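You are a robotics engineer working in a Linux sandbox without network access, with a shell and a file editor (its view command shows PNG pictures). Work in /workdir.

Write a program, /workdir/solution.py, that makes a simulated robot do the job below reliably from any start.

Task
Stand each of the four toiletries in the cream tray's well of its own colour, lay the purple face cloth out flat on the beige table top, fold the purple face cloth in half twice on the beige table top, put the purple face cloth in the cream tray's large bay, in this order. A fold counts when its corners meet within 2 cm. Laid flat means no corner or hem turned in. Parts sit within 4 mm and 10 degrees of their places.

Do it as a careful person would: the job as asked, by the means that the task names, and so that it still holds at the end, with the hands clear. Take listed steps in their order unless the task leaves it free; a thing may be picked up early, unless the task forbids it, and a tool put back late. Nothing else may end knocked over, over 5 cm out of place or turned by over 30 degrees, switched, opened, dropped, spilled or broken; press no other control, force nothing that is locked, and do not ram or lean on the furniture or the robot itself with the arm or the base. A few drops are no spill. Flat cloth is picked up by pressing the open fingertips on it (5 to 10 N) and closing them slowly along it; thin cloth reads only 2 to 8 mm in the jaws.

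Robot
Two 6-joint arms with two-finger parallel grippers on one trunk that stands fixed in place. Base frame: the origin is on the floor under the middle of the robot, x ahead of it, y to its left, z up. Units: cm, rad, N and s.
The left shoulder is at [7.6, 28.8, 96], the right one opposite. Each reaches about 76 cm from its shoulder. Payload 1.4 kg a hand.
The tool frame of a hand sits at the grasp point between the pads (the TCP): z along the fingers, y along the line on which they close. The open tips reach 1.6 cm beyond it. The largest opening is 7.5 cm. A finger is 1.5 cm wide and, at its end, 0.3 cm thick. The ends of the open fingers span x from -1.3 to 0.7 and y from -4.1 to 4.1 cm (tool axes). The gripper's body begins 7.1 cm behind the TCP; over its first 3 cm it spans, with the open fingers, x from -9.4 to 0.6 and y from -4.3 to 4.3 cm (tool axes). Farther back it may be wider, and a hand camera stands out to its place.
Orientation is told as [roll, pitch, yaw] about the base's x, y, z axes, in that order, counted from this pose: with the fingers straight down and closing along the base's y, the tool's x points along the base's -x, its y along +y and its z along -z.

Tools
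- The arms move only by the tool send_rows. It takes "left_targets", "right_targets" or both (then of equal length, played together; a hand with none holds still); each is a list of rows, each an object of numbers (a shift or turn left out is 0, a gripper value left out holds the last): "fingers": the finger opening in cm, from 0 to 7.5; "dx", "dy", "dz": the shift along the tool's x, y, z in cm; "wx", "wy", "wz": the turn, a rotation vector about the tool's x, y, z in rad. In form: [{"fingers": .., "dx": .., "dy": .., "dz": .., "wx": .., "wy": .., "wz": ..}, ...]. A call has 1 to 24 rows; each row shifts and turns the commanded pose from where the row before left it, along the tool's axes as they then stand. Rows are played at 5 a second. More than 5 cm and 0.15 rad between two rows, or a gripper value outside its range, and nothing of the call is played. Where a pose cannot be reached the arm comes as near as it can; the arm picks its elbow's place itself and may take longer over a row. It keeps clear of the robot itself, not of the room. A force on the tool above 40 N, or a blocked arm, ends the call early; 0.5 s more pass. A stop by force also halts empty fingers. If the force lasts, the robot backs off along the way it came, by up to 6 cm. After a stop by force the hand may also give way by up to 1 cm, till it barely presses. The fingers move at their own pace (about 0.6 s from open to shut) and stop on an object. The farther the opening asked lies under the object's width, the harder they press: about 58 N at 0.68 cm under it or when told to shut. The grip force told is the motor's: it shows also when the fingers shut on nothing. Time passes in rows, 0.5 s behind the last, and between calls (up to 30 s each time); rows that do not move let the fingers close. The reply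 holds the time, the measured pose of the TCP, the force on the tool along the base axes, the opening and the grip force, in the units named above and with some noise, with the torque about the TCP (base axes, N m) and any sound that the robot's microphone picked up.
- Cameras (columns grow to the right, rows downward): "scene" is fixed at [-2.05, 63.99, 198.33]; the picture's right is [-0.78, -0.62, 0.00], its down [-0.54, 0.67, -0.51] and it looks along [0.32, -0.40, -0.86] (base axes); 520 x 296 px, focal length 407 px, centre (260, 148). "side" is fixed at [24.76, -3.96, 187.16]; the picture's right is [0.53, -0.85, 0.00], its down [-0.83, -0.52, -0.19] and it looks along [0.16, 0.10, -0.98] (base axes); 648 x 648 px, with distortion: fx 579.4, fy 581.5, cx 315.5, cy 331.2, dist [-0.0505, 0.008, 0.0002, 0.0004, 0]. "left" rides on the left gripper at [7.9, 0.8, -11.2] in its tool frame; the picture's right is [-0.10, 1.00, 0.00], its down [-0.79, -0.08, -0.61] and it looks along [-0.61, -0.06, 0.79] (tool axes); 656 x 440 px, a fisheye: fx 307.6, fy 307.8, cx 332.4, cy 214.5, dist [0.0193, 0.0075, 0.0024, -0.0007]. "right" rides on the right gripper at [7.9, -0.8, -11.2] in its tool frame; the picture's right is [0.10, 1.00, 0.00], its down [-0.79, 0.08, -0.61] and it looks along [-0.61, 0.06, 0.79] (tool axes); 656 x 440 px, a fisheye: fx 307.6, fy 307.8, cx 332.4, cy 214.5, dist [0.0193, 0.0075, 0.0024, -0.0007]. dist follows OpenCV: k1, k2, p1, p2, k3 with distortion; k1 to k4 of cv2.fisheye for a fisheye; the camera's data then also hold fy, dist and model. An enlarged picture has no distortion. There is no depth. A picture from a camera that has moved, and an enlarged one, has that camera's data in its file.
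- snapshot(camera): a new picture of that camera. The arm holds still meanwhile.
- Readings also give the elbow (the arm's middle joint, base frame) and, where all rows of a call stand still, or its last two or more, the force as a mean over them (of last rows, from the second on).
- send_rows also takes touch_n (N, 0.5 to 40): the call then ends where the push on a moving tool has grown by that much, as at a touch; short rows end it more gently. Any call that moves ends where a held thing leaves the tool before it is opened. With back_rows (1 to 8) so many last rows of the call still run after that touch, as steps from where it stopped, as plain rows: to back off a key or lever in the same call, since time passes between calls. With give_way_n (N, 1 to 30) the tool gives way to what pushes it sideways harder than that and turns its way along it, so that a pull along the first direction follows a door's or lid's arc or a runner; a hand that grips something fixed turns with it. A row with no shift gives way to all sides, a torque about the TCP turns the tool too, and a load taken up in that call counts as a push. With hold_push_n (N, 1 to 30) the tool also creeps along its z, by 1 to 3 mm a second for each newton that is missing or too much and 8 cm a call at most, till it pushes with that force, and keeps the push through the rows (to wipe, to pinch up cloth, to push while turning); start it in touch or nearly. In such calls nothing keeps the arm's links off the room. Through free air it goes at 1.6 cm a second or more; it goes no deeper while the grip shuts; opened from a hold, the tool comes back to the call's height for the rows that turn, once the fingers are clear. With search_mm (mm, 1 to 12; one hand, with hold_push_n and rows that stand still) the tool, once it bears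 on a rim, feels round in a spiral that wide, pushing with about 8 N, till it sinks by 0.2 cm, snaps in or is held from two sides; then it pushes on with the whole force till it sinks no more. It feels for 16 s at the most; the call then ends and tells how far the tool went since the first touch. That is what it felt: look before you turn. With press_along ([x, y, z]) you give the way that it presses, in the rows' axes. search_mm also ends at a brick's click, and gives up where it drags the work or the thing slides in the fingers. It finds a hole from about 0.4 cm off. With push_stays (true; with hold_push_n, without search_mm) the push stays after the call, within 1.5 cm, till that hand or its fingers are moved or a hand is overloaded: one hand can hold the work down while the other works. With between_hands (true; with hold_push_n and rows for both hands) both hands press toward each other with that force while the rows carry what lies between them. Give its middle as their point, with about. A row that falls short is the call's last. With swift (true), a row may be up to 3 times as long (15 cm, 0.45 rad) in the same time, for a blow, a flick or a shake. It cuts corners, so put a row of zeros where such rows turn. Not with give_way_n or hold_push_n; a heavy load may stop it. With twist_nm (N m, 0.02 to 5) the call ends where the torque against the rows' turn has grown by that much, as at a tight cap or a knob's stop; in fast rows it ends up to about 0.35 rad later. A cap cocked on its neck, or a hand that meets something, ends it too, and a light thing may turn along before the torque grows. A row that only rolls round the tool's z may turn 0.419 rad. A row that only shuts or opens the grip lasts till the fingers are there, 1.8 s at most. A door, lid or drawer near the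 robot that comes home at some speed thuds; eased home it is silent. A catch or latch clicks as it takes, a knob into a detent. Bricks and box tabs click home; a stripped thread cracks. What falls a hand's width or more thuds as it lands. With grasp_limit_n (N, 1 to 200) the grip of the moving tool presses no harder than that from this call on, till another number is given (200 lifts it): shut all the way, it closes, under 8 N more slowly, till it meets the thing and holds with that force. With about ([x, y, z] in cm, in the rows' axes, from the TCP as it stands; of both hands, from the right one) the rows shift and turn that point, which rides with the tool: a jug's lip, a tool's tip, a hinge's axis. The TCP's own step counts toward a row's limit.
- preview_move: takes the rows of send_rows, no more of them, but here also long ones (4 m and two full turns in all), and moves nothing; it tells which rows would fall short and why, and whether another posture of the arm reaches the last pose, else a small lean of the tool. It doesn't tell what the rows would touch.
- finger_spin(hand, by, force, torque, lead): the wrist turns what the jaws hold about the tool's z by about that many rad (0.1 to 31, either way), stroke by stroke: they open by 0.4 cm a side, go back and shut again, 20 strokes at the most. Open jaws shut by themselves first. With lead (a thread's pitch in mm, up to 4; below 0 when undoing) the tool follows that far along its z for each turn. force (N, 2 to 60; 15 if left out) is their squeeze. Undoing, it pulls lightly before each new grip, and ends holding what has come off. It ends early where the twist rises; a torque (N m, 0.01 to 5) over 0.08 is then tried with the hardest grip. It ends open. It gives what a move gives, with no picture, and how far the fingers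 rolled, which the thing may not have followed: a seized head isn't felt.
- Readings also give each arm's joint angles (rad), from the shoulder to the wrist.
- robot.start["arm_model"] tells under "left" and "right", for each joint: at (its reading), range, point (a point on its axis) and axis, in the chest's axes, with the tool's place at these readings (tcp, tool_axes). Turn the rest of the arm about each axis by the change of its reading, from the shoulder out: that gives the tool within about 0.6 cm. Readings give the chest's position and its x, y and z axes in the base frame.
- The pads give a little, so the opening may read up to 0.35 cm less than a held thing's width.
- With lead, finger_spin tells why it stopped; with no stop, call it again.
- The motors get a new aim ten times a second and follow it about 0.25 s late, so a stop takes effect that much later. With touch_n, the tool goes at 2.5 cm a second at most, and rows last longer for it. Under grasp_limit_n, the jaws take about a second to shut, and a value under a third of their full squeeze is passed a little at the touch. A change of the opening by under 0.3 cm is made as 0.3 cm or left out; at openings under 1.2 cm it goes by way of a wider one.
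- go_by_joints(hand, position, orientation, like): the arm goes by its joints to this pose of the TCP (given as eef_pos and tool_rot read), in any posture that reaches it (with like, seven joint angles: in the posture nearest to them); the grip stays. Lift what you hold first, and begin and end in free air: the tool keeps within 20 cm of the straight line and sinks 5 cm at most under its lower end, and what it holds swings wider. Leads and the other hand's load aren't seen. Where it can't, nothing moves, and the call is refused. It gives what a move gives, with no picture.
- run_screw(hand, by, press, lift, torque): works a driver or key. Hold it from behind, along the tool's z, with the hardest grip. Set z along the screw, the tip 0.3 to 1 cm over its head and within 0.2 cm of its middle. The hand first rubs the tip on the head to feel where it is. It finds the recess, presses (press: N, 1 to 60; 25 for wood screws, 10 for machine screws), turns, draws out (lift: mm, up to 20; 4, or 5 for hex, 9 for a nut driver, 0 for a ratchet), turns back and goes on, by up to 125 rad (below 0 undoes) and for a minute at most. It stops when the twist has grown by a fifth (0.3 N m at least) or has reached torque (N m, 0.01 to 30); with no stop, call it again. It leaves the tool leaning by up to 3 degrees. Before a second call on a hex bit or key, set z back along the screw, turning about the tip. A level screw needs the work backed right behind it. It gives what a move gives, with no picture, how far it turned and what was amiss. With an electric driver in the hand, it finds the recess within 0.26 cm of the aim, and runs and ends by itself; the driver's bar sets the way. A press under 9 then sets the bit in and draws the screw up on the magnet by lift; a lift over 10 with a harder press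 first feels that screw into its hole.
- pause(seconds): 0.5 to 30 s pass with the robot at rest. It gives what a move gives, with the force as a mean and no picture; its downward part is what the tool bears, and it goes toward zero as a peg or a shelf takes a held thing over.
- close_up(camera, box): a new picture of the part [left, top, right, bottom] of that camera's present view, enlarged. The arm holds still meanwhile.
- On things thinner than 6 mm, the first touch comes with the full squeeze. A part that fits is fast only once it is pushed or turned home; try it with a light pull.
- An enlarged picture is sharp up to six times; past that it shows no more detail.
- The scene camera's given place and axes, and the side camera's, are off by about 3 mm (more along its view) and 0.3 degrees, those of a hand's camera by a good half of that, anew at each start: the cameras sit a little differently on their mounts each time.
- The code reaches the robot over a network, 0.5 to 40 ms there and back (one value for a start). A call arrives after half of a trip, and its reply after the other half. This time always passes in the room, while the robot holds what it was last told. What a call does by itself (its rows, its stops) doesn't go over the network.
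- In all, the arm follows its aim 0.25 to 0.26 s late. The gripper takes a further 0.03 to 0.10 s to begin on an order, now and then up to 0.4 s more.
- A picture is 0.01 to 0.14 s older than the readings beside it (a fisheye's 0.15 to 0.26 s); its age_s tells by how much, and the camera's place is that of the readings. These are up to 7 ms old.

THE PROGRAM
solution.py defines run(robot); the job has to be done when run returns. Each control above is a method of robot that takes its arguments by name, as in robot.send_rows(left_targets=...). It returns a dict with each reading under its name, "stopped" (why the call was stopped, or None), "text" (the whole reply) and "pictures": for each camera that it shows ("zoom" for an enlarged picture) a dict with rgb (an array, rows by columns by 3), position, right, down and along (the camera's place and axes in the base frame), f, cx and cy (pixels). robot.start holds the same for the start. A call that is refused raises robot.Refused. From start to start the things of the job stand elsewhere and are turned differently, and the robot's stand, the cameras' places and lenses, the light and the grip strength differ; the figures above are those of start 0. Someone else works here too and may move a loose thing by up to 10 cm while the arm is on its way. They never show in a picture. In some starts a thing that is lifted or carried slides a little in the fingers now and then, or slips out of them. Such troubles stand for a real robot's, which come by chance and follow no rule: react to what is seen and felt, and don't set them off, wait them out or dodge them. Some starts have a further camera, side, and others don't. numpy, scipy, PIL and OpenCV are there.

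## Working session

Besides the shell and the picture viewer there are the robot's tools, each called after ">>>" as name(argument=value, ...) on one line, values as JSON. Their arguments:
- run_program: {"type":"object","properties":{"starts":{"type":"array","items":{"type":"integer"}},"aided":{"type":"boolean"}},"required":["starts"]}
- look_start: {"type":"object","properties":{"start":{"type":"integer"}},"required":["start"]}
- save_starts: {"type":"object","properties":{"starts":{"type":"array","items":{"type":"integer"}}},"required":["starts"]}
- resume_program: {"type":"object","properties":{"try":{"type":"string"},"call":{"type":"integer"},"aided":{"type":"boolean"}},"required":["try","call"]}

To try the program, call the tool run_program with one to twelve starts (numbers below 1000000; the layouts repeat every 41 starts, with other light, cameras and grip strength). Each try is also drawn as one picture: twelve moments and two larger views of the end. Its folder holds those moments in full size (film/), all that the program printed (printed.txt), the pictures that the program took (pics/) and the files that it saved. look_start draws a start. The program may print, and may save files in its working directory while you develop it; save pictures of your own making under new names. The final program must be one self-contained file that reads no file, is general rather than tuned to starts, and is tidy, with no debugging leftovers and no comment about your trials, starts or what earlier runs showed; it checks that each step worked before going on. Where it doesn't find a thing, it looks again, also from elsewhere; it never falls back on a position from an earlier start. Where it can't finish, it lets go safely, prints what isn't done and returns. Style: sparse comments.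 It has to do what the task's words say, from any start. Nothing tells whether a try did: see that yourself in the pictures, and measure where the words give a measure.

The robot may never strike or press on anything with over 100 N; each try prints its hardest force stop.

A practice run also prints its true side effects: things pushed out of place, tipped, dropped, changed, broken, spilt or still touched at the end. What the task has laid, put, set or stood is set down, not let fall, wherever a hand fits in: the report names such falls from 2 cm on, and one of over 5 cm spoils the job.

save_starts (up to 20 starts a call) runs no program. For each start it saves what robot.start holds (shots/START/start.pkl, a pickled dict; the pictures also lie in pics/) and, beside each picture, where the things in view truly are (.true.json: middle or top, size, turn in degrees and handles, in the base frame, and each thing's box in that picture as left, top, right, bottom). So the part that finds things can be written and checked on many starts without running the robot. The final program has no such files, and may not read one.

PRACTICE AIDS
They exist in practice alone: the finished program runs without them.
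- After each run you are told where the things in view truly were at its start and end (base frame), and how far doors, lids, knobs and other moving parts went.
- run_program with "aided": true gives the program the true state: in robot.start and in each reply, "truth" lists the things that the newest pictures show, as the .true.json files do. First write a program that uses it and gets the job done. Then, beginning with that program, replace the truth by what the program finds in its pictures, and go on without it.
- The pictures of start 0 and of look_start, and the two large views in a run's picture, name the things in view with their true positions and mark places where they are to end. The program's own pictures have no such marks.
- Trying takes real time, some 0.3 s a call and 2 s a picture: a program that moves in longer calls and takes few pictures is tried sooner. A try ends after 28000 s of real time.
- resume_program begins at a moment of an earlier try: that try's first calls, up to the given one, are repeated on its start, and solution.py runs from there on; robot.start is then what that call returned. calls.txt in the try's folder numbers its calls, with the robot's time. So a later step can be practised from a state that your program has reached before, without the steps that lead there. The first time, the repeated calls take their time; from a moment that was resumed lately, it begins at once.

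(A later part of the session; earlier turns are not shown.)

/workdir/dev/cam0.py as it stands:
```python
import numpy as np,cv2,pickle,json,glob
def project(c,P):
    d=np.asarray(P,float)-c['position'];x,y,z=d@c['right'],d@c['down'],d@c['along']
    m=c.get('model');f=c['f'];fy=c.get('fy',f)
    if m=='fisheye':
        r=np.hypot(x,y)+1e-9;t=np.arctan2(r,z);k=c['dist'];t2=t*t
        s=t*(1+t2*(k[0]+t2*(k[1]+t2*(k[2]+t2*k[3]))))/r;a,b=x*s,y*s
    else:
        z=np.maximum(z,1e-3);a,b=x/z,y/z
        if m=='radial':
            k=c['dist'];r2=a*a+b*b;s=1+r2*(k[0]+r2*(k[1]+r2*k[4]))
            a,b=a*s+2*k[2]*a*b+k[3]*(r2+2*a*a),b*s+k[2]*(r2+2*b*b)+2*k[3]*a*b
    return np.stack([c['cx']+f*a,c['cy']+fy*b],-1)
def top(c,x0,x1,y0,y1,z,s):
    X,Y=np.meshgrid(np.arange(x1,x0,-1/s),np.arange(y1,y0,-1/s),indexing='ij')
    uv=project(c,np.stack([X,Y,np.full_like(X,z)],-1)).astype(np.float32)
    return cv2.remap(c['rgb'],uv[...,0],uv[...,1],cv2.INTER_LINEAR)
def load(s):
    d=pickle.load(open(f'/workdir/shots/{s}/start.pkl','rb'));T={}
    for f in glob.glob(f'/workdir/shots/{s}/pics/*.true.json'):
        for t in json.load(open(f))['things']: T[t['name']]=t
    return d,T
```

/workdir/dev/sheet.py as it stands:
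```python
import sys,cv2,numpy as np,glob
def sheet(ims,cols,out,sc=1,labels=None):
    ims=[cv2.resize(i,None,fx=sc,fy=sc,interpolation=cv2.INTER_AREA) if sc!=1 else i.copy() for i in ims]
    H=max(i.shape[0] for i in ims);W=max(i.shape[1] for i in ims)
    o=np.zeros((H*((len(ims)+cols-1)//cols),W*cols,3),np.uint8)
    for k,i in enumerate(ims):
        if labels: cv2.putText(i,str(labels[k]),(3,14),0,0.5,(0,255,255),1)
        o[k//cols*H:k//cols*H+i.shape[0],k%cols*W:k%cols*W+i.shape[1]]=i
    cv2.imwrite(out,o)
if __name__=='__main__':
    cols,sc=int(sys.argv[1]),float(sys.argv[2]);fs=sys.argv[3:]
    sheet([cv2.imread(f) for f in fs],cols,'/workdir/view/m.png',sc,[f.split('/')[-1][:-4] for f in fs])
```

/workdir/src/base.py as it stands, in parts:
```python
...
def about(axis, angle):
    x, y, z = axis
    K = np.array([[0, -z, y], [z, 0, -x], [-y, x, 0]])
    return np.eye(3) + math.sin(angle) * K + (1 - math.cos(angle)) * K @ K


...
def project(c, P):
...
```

View /workdir/view/m.png

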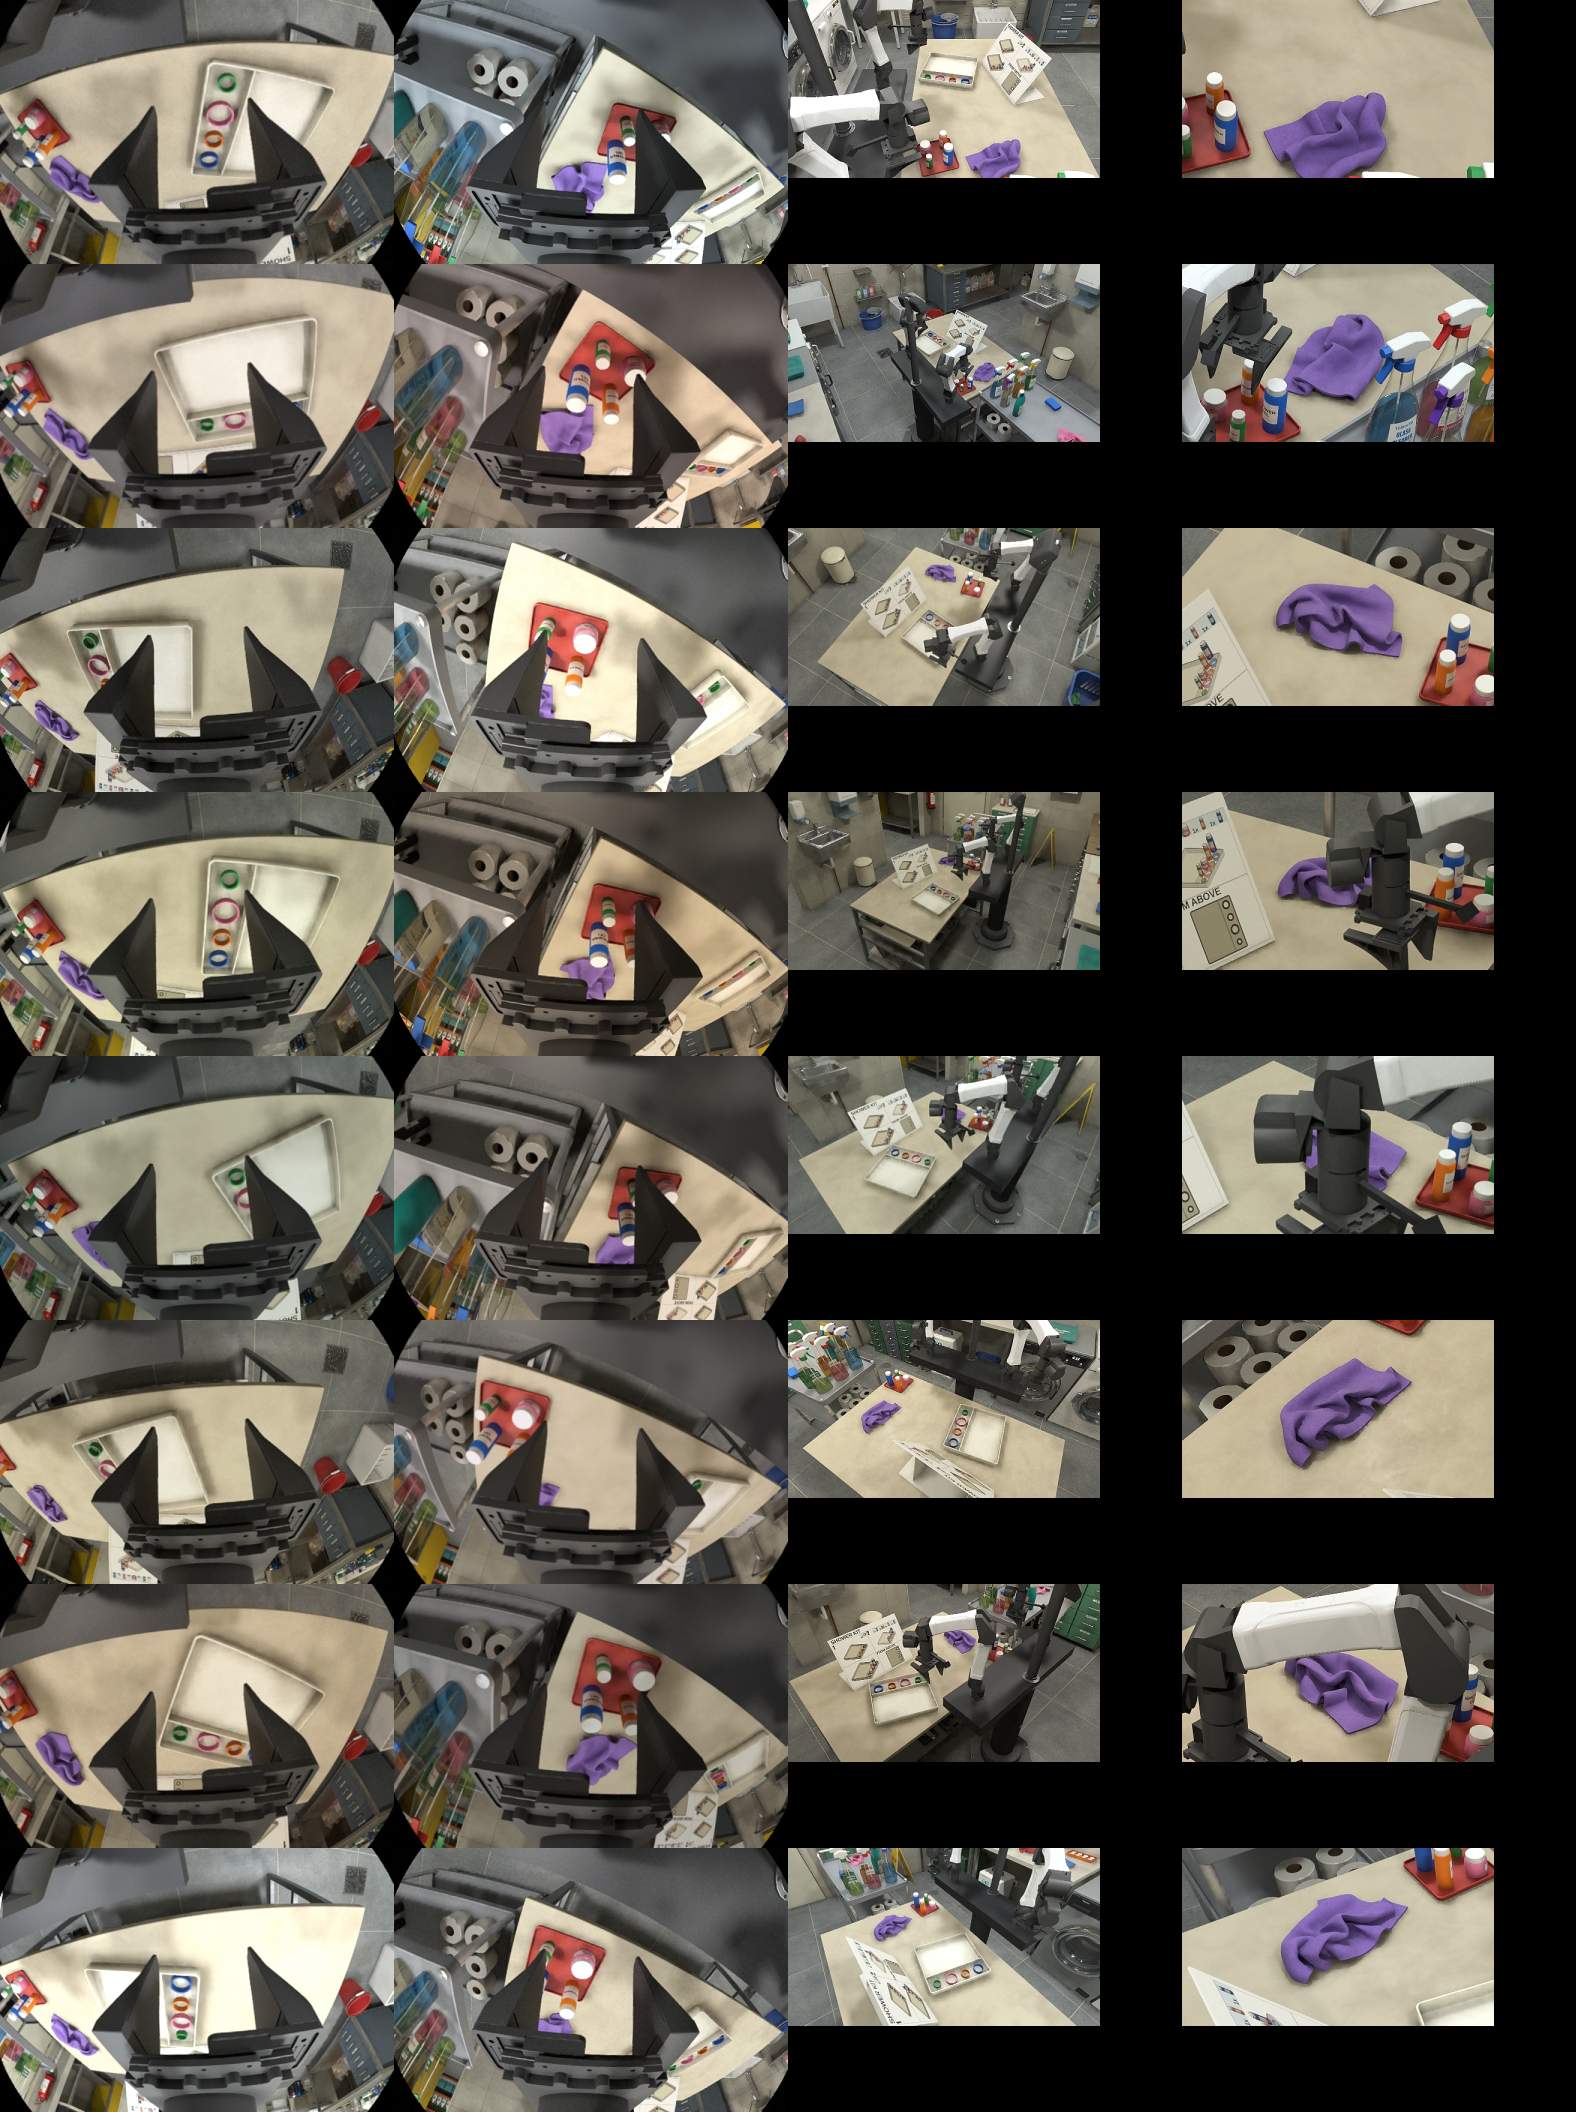

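```bash
cd /workdir; cat > dev/layouts.py <<'E'
import sys,pickle;sys.path[:0]=['src','dev']
from base import *
from cam0 import load
from sheet import sheet
def yellow(rgb):
    f=cv2.GaussianBlur(rgb.astype(np.float32),(0,0),1)+3
    return np.log(f[...,0]*.6+f[...,1]*.4)-np.log(f[...,2]),f.mean(2)
def samp(img,uv):
    u=np.round(uv-.5).astype(int);ok=(u[...,0]>=0)&(u[...,1]>=0)&(u[...,0]<img.shape[1])&(u[...,1]<img.shape[0])
    return np.where(ok,img[np.clip(u[...,1],0,img.shape[0]-1),np.clip(u[...,0],0,img.shape[1]-1)],0)
out={}
for s in range(41):
    maps=[];T={}
    for ss in (s,s+41):
        if ss>=60:continue
        d,t=load(ss);T.update(t)
        for n in('scene','side'):
            c=d['pictures'][n]
            if c['position'][0]>90:continue
            y,v=yellow(c['rgb']);tb=t['beige table top']['top']
            X,Y=np.meshgrid(np.arange(-35,35,2.)+tb[0],np.arange(-55,55,2.)+tb[1]);uv=project(c,np.stack([X,Y,X*0+74],-1))
            yy,vv=samp(y,uv),samp(v,uv);k=vv>90;y0=np.median(yy[k]);v0=np.median(vv[k]);yw=np.percentile(yy[vv>v0],10)
            w=(y<(y0+yw)/2)&(v>.6*v0);tab=(y>(y0+yw)/2)&(v>.6*v0)
            maps.append((c,ndimage.gaussian_filter(w*1.-tab,1)))
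    sheetp=np.array([(-9.65+13.4*h,u,74+26.5*h) for u in np.linspace(-20,20,21) for h in (.04,.96)]+[(-9.65+13.4*h,u,74+26.5*h) for u in(-20,20) for h in np.linspace(0,1,15)])
    outp=np.array([(-10.8,u,74) for u in np.linspace(-20,20,21)]+[(-9.65+13.4*h,u,74+26.5*h) for u in(-22,22) for h in np.linspace(0,1,15)]+[(4.3,u,101.5) for u in np.linspace(-20,20,21)])
    best=(-1e9,)
    X,Y=np.meshgrid(np.arange(62,95,1.),np.arange(5,75,1.));C=np.c_[X.ravel(),Y.ravel(),0*X.ravel()]
    for a in np.arange(-24,25,3):
        R=about((0,0,1),np.radians(a));sc=0
        for c,m in maps:
            sc=sc+samp(m,project(c,C[:,None]+sheetp@R.T)).mean(1)-samp(m,project(c,C[:,None]+outp@R.T)).mean(1)
        i=np.argmax(sc)
        if sc[i]>best[0]:best=(sc[i],*C[i,:2],a)
    caps=np.mean([T[n]['centre'] for n in ('shower gel bottle','shampoo bottle','hand cream jar','deodorant stick')],0)
    leaf=np.array(best[1:])
    if 'leaflet' in T: tl=[*T['leaflet']['centre'][:2],T['leaflet']['yaw']+90]
    else: tl=None
    out[s]=dict(leaf=np.array(tl if tl else leaf),tray=[*T['cream shower kit tray']['centre'][:2],T['cream shower kit tray']['yaw']],red=[*caps[:2],T['shampoo bottle']['yaw']],table=T['beige table top']['top'],cloth=T['purple face cloth']['own_corners'])
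    if tl or s in(4,6,14):print(s,leaf,round(best[0],2),tl)
pickle.dump(out,open('dev/layouts.pkl','wb'))
E
python3 dev/layouts.py
cat > dev/place.py <<'E'
import sys,pickle;sys.path[:0]=['src','dev']
from base import *
from sheet import sheet
Ls=pickle.load(open('dev/layouts.pkl','rb'))
def rect(x,y,a,hx,hy): return np.array([[hx,hy],[hx,-hy],[-hx,-hy],[-hx,hy]])@about((0,0,1),np.radians(a))[:2,:2].T+[x,y]
S=2.4
px=lambda P:np.round(np.c_[(80-P[:,1])*S,(100-P[:,0])*S]).astype(np.int32)
ims=[]
for s,L in Ls.items():
    im=np.zeros((int(95*S),int(130*S),3),np.uint8)
    cv2.fillPoly(im,[px(rect(*L['table'][:2],0,39.5,60.5))],(150,180,200))
    cv2.fillPoly(im,[px(rect(*L['tray'],14.5,16))],(230,230,230));cv2.fillPoly(im,[px(rect(*L['leaf'],9.65,21))],(120,120,120));cv2.fillPoly(im,[px(rect(*L['red'],8,8))],(40,40,200))
    t=np.radians(L['tray'][2]);cv2.fillPoly(im,[px(rect(L['tray'][0]+10*np.cos(t),L['tray'][1]+10*np.sin(t),L['tray'][2],2,14))],(200,100,0))
    free=(im==(150,180,200)).all(2);dist=ndimage.distance_transform_edt(free)/S-ndimage.distance_transform_edt(~free)/S
    g=np.linspace(-15,15,13);B=np.array([(u,v) for u in g for v in g if max(abs(u),abs(v))==15])
    X,Y=np.meshgrid(np.arange(28,66,1.),np.arange(-30,40,1.));C=np.c_[X.ravel(),Y.ravel()];best=(-99,)
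    for a in range(-45,46,5):
        R=about((0,0,1),np.radians(a))[:2,:2];P=C[:,None]+B@R.T;u=px(P.reshape(-1,2));cl=dist[np.clip(u[:,1],0,im.shape[0]-1),np.clip(u[:,0],0,im.shape[1]-1)].reshape(len(C),-1).min(1)
        K=C[:,None]+rect(0,0,a,15,15)
        reach=np.maximum(np.linalg.norm(K[:,[0,3]]-[6,30],axis=2).max(1),np.linalg.norm(K[:,[1,2]]-[6,-30],axis=2).max(1))
        sc=np.minimum(cl,3)-np.maximum(reach-58,0)*.4-abs(a)*.01;i=sc.argmax()
        if sc[i]>best[0]:best=(sc[i],C[i],a,cl[i],reach[i])
    cv2.polylines(im,[px(rect(*best[1],best[2],15,15))],True,(200,0,150),2)
    for y in (30,-30): cv2.circle(im,tuple(px(np.array([[6,y]]))[0]),int(62*S),(0,160,0),1)
    cv2.putText(im,f'{s} cl {best[3]:.1f} r {best[4]:.0f} a {best[2]}',(5,222),0,0.55,(0,255,255),1);ims.append(im)
sheet(ims,6,'view/m.png')
E
python3 dev/place.py
```

```text
2 [75. 26.  6.] 3.2 [74.0, 26.1, 5.0]
3 [76. 46. -6.] 3.22 [75.7, 46.2, -7.0]
4 [77. 45.  6.] 4.4 None
6 [75. 29.  3.] 2.99 None
8 [70. 44. -6.] 3.76 [69.8, 44.1, -6.0]
12 [73. 36.  6.] 2.83 [72.2, 35.8, 8.0]
14 [ 76.  20. -12.] 4.53 None
15 [72. 31.  3.] 3.06 [71.3, 30.6, 3.0]
24 [72. 38. -6.] 2.37 [71.8, 38.5, -5.0]
29 [72. 33.  3.] 1.87 [71.3, 33.0, 5.0]
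34 [73. 30.  3.] 1.79 [71.8, 29.4, 2.0]
37 [72. 22.  3.] 1.11 [71.6, 21.7, 1.0]
```

View /workdir/view/m.png

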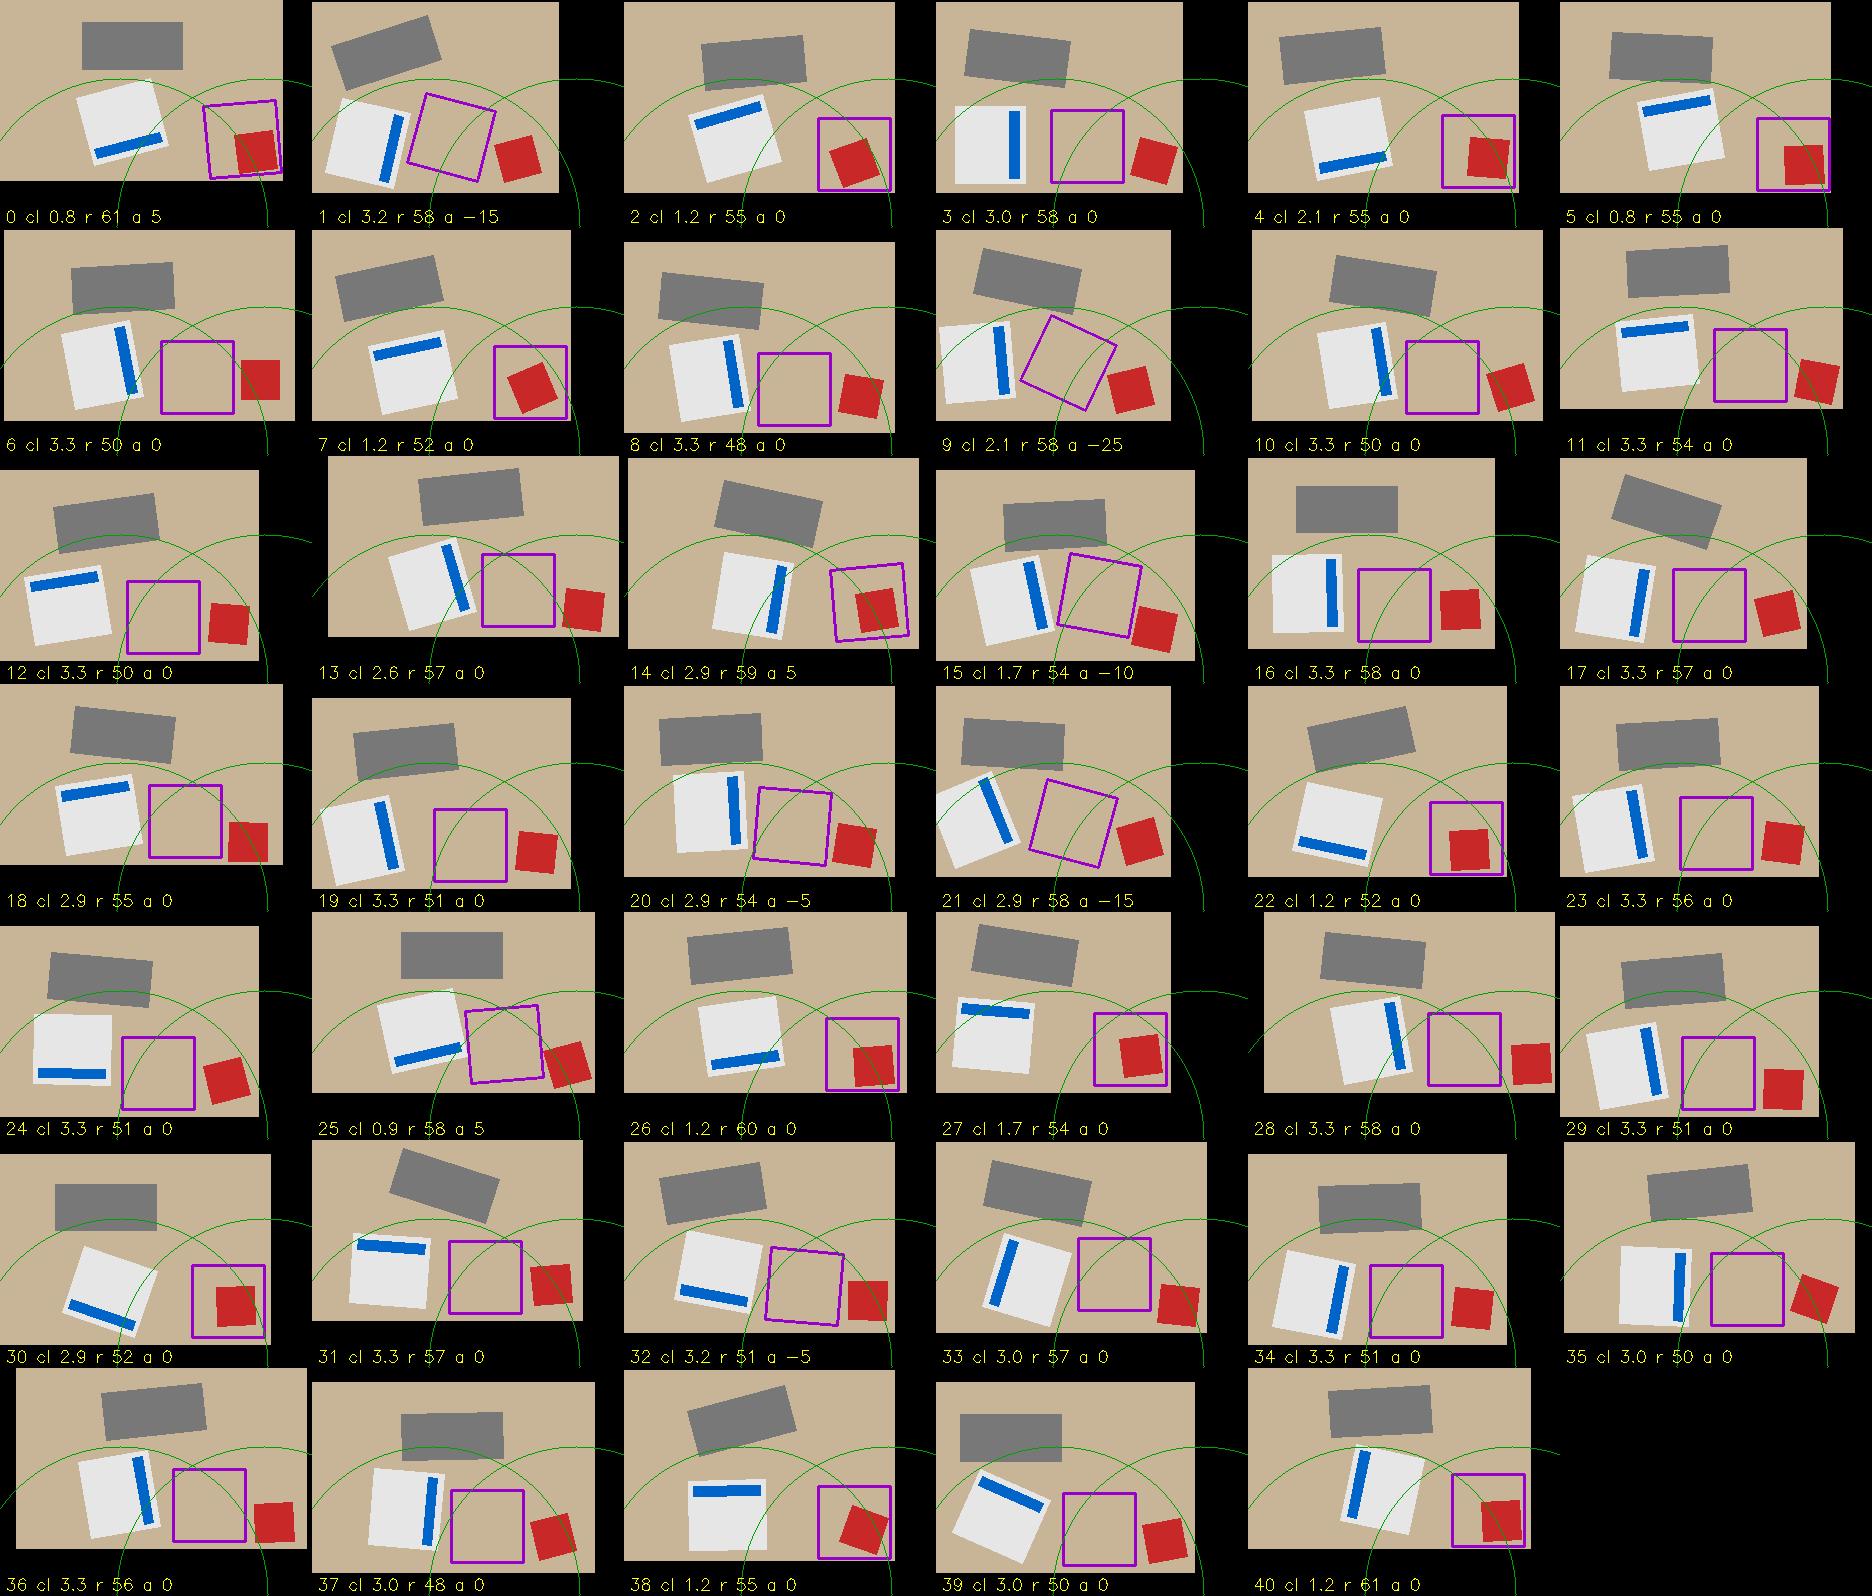

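```bash
cd /workdir && ls -la . src dev runs && cat src/base.py
```

```text
.:
total 52
drwxr-xr-x  9 agent agent 4096 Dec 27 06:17 .
drwxr-xr-x 22 root  root  4096 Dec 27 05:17 ..
drwxr-xr-x  2 agent agent 4096 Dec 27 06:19 dev
drwxr-xr-x  2 agent agent 4096 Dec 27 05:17 pics
drwxr-xr-x 19 agent agent 4096 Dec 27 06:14 runs
drwxr-xr-x 62 agent agent 4096 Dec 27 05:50 shots
-rw-r--r--  1 agent agent 8833 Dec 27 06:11 solution.py
drwxr-xr-x  2 agent agent 4096 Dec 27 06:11 src
drwxr-xr-x  3 agent agent 4096 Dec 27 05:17 start0
drwxr-xr-x  2 agent agent 4096 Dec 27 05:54 view

dev:
total 68
drwxr-xr-x 2 agent agent  4096 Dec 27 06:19 .
drwxr-xr-x 9 agent agent  4096 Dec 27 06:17 ..
-rw-r--r-- 1 agent agent  1085 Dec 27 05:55 cam0.py
-rw-r--r-- 1 agent agent  2078 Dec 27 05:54 kin0.py
-rw-r--r-- 1 agent agent 12910 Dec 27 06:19 layouts.pkl
-rw-r--r-- 1 agent agent  2537 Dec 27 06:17 layouts.py
-rw-r--r-- 1 agent agent   761 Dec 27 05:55 maps.py
-rw-r--r-- 1 agent agent   731 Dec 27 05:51 mont.py
-rw-r--r-- 1 agent agent  1962 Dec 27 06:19 place.py
-rw-r--r-- 1 agent agent  1696 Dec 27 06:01 ringfit.py
-rw-r--r-- 1 agent agent   707 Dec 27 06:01 sheet.py
-rw-r--r-- 1 agent agent   952 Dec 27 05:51 summ.py
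-rw-r--r-- 1 agent agent   927 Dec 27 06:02 t.py
-rw-r--r-- 1 agent agent  3850 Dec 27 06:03 trayfit.py

runs:
total 76
drwxr-xr-x 19 agent agent 4096 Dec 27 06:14 .
drwxr-xr-x  9 agent agent 4096 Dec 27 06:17 ..
drwxr-xr-x  4 agent agent 4096 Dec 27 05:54 004_start0
drwxr-xr-x  4 agent agent 4096 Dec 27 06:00 005_start4
drwxr-xr-x  4 agent agent 4096 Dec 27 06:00 005_start6
drwxr-xr-x  4 agent agent 4096 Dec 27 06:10 006_start11
drwxr-xr-x  4 agent agent 4096 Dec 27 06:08 006_start20
drwxr-xr-x  4 agent agent 4096 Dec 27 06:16 007_start1
drwxr-xr-x  4 agent agent 4096 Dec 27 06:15 007_start12
drwxr-xr-x  4 agent agent 4096 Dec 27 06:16 007_start14
drwxr-xr-x  4 agent agent 4096 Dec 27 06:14 007_start17
drwxr-xr-x  4 agent agent 4096 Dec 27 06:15 007_start2
drwxr-xr-x  4 agent agent 4096 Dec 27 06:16 007_start21
drwxr-xr-x  4 agent agent 4096 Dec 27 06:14 007_start27
drwxr-xr-x  4 agent agent 4096 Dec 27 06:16 007_start28
drwxr-xr-x  4 agent agent 4096 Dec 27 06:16 007_start33
drwxr-xr-x  4 agent agent 4096 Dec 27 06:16 007_start39
drwxr-xr-x  4 agent agent 4096 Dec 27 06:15 007_start40
drwxr-xr-x  4 agent agent 4096 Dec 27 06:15 007_start7

src:
total 32
drwxr-xr-x 2 agent agent 4096 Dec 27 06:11 .
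drwxr-xr-x 9 agent agent 4096 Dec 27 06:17 ..
-rw-r--r-- 1 agent agent 6570 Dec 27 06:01 base.py
-rw-r--r-- 1 agent agent 2054 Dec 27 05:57 exp1.py
-rw-r--r-- 1 agent agent 1632 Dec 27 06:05 exp2.py
-rw-r--r-- 1 agent agent 2263 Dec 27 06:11 exp3.py
-rw-r--r-- 1 agent agent 2136 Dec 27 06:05 expc.py
import math

import cv2
import numpy as np
from scipy import ndimage
from scipy.optimize import least_squares
from scipy.spatial.transform import Rotation

DOWN = np.diag([-1.0, 1.0, -1.0])
UP = np.array([0.0, 0.0, 1.0])


def unit(v):
    v = np.asarray(v, float)
    return v / (np.linalg.norm(v) + 1e-12)


def turn(vec):
    return Rotation.from_rotvec(vec).as_matrix()


def rotvec(R):
    return Rotation.from_matrix(R).as_rotvec()


def about(axis, angle):
    x, y, z = axis
    K = np.array([[0, -z, y], [z, 0, -x], [-y, x, 0]])
    return np.eye(3) + math.sin(angle) * K + (1 - math.cos(angle)) * K @ K


def tool(yaw, lean=0.0, roll=0.0):
    """Fingers down, leaning by `lean` toward the heading `yaw` and by `roll` to its left."""
    return about((0, 0, 1), yaw) @ about((0, 1, 0), -lean) @ about((1, 0, 0), roll) @ DOWN


def project(c, P):
    d = np.asarray(P, float) - c['position']
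    x, y, z = d @ c['right'], d @ c['down'], d @ c['along']
    if c.get('model') == 'fisheye':
        r = np.hypot(x, y) + 1e-9
        t, k = np.arctan2(r, z), c['dist']
        t2 = t * t
        s = t * (1 + t2 * (k[0] + t2 * (k[1] + t2 * (k[2] + t2 * k[3])))) / r
        a, b = x * s, y * s
    else:
        z = np.maximum(z, 1e-3)
        a, b = x / z, y / z
        if c.get('model') == 'radial':
            k, r2 = c['dist'], np.minimum(a * a + b * b, 2.0)
            s = 1 + r2 * (k[0] + r2 * (k[1] + r2 * k[4]))
            a, b = (a * s + 2 * k[2] * a * b + k[3] * (r2 + 2 * a * a),
                    b * s + k[2] * (r2 + 2 * b * b) + 2 * k[3] * a * b)
    return np.stack([c['cx'] + c['f'] * a, c['cy'] + c.get('fy', c['f']) * b], -1)


class Kinematics:
    JOINTS = [0, 1, 3, 4, 5, 6]

    def __init__(self, model, chest):
        j = self.JOINTS
        self.at, self.range = np.array(model['at'])[j], np.array(model['range'])[j]
        self.point = np.array(model['point'])[j] + chest
        self.axis = np.array([unit(a) for a in np.array(model['axis'])[j]])
        self.tcp = np.array(model['tcp']) + chest
        self.axes = Rotation.from_matrix(np.array(model['tool_axes']).T).as_matrix()
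        self.base = self.point[0][:2]

    def forward(self, q):
        R, t, points, axes = np.eye(3), np.zeros(3), [], []
        for p, a, angle in zip(self.point, self.axis, q - self.at):
            points.append(R @ p + t)
            axes.append(R @ a)
            r = about(a, angle)
            t = t + R @ (p - r @ p)
            R = R @ r
        return R @ self.tcp + t, R @ self.axes, np.array(points), np.array(axes)

    def inverse(self, p, R, q):
        q = np.array(q, float)
        for _ in range(40):
            pp, RR, points, axes = self.forward(q)
            e = np.r_[p - pp, 20 * rotvec(R @ RR.T)]
            if np.abs(e).max() < 0.02:
                return q, min((q - self.range[:, 0]).min(), (self.range[:, 1] - q).min())
            J = np.r_[np.cross(axes, pp - points).T, 20 * axes.T]
            dq = np.linalg.solve(J.T @ J + 0.3 * np.eye(6), J.T @ e)
            q = q + dq * min(1, 0.5 / (np.abs(dq).max() + 1e-9))
        return q, -9.0


class Arm:
    def __init__(self, name, start):
        self.name = name
        self.kin = Kinematics(start['arm_model'][name], np.array(start['chest position']))
        self.read(start)
        self.aim = (self.p, self.R)

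    def read(self, r):
        n = self.name
        self.p = np.array(r[n + '_eef_pos'], float)
        self.R = Rotation.from_euler('xyz', r[n + '_tool_rot']).as_matrix() @ DOWN
        self.q = np.array(r[n + '_joint angles'])[Kinematics.JOINTS]
        self.opening = r[n + '_opening']
        self.force = np.array(r.get(n + '_mean force', r[n + '_contact_force']))


def rows_between(a, b, n):
    (p0, R0), (p1, R1) = a, b
    w = rotvec(R0.T @ R1) / n
    rows, R = [], R0
    for _ in range(n):
        d = R.T @ (p1 - p0) / n
        rows.append(dict(zip(('dx', 'dy', 'dz', 'wx', 'wy', 'wz'), map(float, np.r_[d, w]))))
        R = R @ turn(w)
    return rows


class Bot:
    def __init__(self, robot):
        self.robot = robot
        self.arms = {n: Arm(n, robot.start) for n in ('left', 'right')}
        self.last = robot.start

    def take(self, r):
        self.last = r
        for a in self.arms.values():
            a.read(r)
        return r

    def move(self, step=4.5, spin=0.14, fingers=None, rest=0, **kw):
        goals = {n: kw.pop(n) for n in ('left', 'right') if n in kw}
        n = 1
        for name, (p, R) in goals.items():
            p0, R0 = self.arms[name].aim
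            n = max(n, math.ceil(np.linalg.norm(p - p0) / step), math.ceil(np.linalg.norm(rotvec(R0.T @ R)) / spin))
        rows = {name: rows_between(self.arms[name].aim, (np.array(g[0], float), g[1]), n) + [{} for _ in range(rest)] for name, g in goals.items()}
        if fingers is not None:
            for r in rows.values():
                r[0]['fingers'] = fingers
        for i in range(0, n + rest, 24):
            r = self.take(self.robot.send_rows(**{name + '_targets': v[i:i + 24] for name, v in rows.items()}, **kw))
            short = [k for k in r if 'out of reach' in k]
            if r['stopped'] or short:
                print('STOP', r['stopped'], [(k, r[k]) for k in short])
                for name in goals:
                    self.arms[name].aim = (self.arms[name].p, self.arms[name].R)
                return False
        for name, g in goals.items():
            self.arms[name].aim = (np.array(g[0], float), g[1])
        return True


def rays(c, uv):
    uv = np.asarray(uv, float)
    a, b = (uv[..., 0] - c['cx']) / c['f'], (uv[..., 1] - c['cy']) / c.get('fy', c['f'])
    z = np.ones_like(a)
    if c.get('model') == 'fisheye':
        r, k = np.hypot(a, b) + 1e-9, c['dist']
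        t = r
        for _ in range(5):
            t2 = t * t
            t = r / (1 + t2 * (k[0] + t2 * (k[1] + t2 * (k[2] + t2 * k[3]))))
        a, b, z = a * np.sin(t) / r, b * np.sin(t) / r, np.cos(t)
    elif c.get('model') == 'radial':
        k, a0, b0 = c['dist'], a, b
        for _ in range(5):
            r2 = a * a + b * b
            s = 1 + r2 * (k[0] + r2 * (k[1] + r2 * k[4]))
            a, b = ((a0 - 2 * k[2] * a * b - k[3] * (r2 + 2 * a * a)) / s,
                    (b0 - k[2] * (r2 + 2 * b * b) - 2 * k[3] * a * b) / s)
    d = a[..., None] * c['right'] + b[..., None] * c['down'] + z[..., None] * c['along']
    return d / np.linalg.norm(d, axis=-1, keepdims=True)


def on_plane(origin, d, z):
    return origin[:2] + d[..., :2] * ((z - origin[2]) / np.minimum(d[..., 2], -0.02))[..., None]
```

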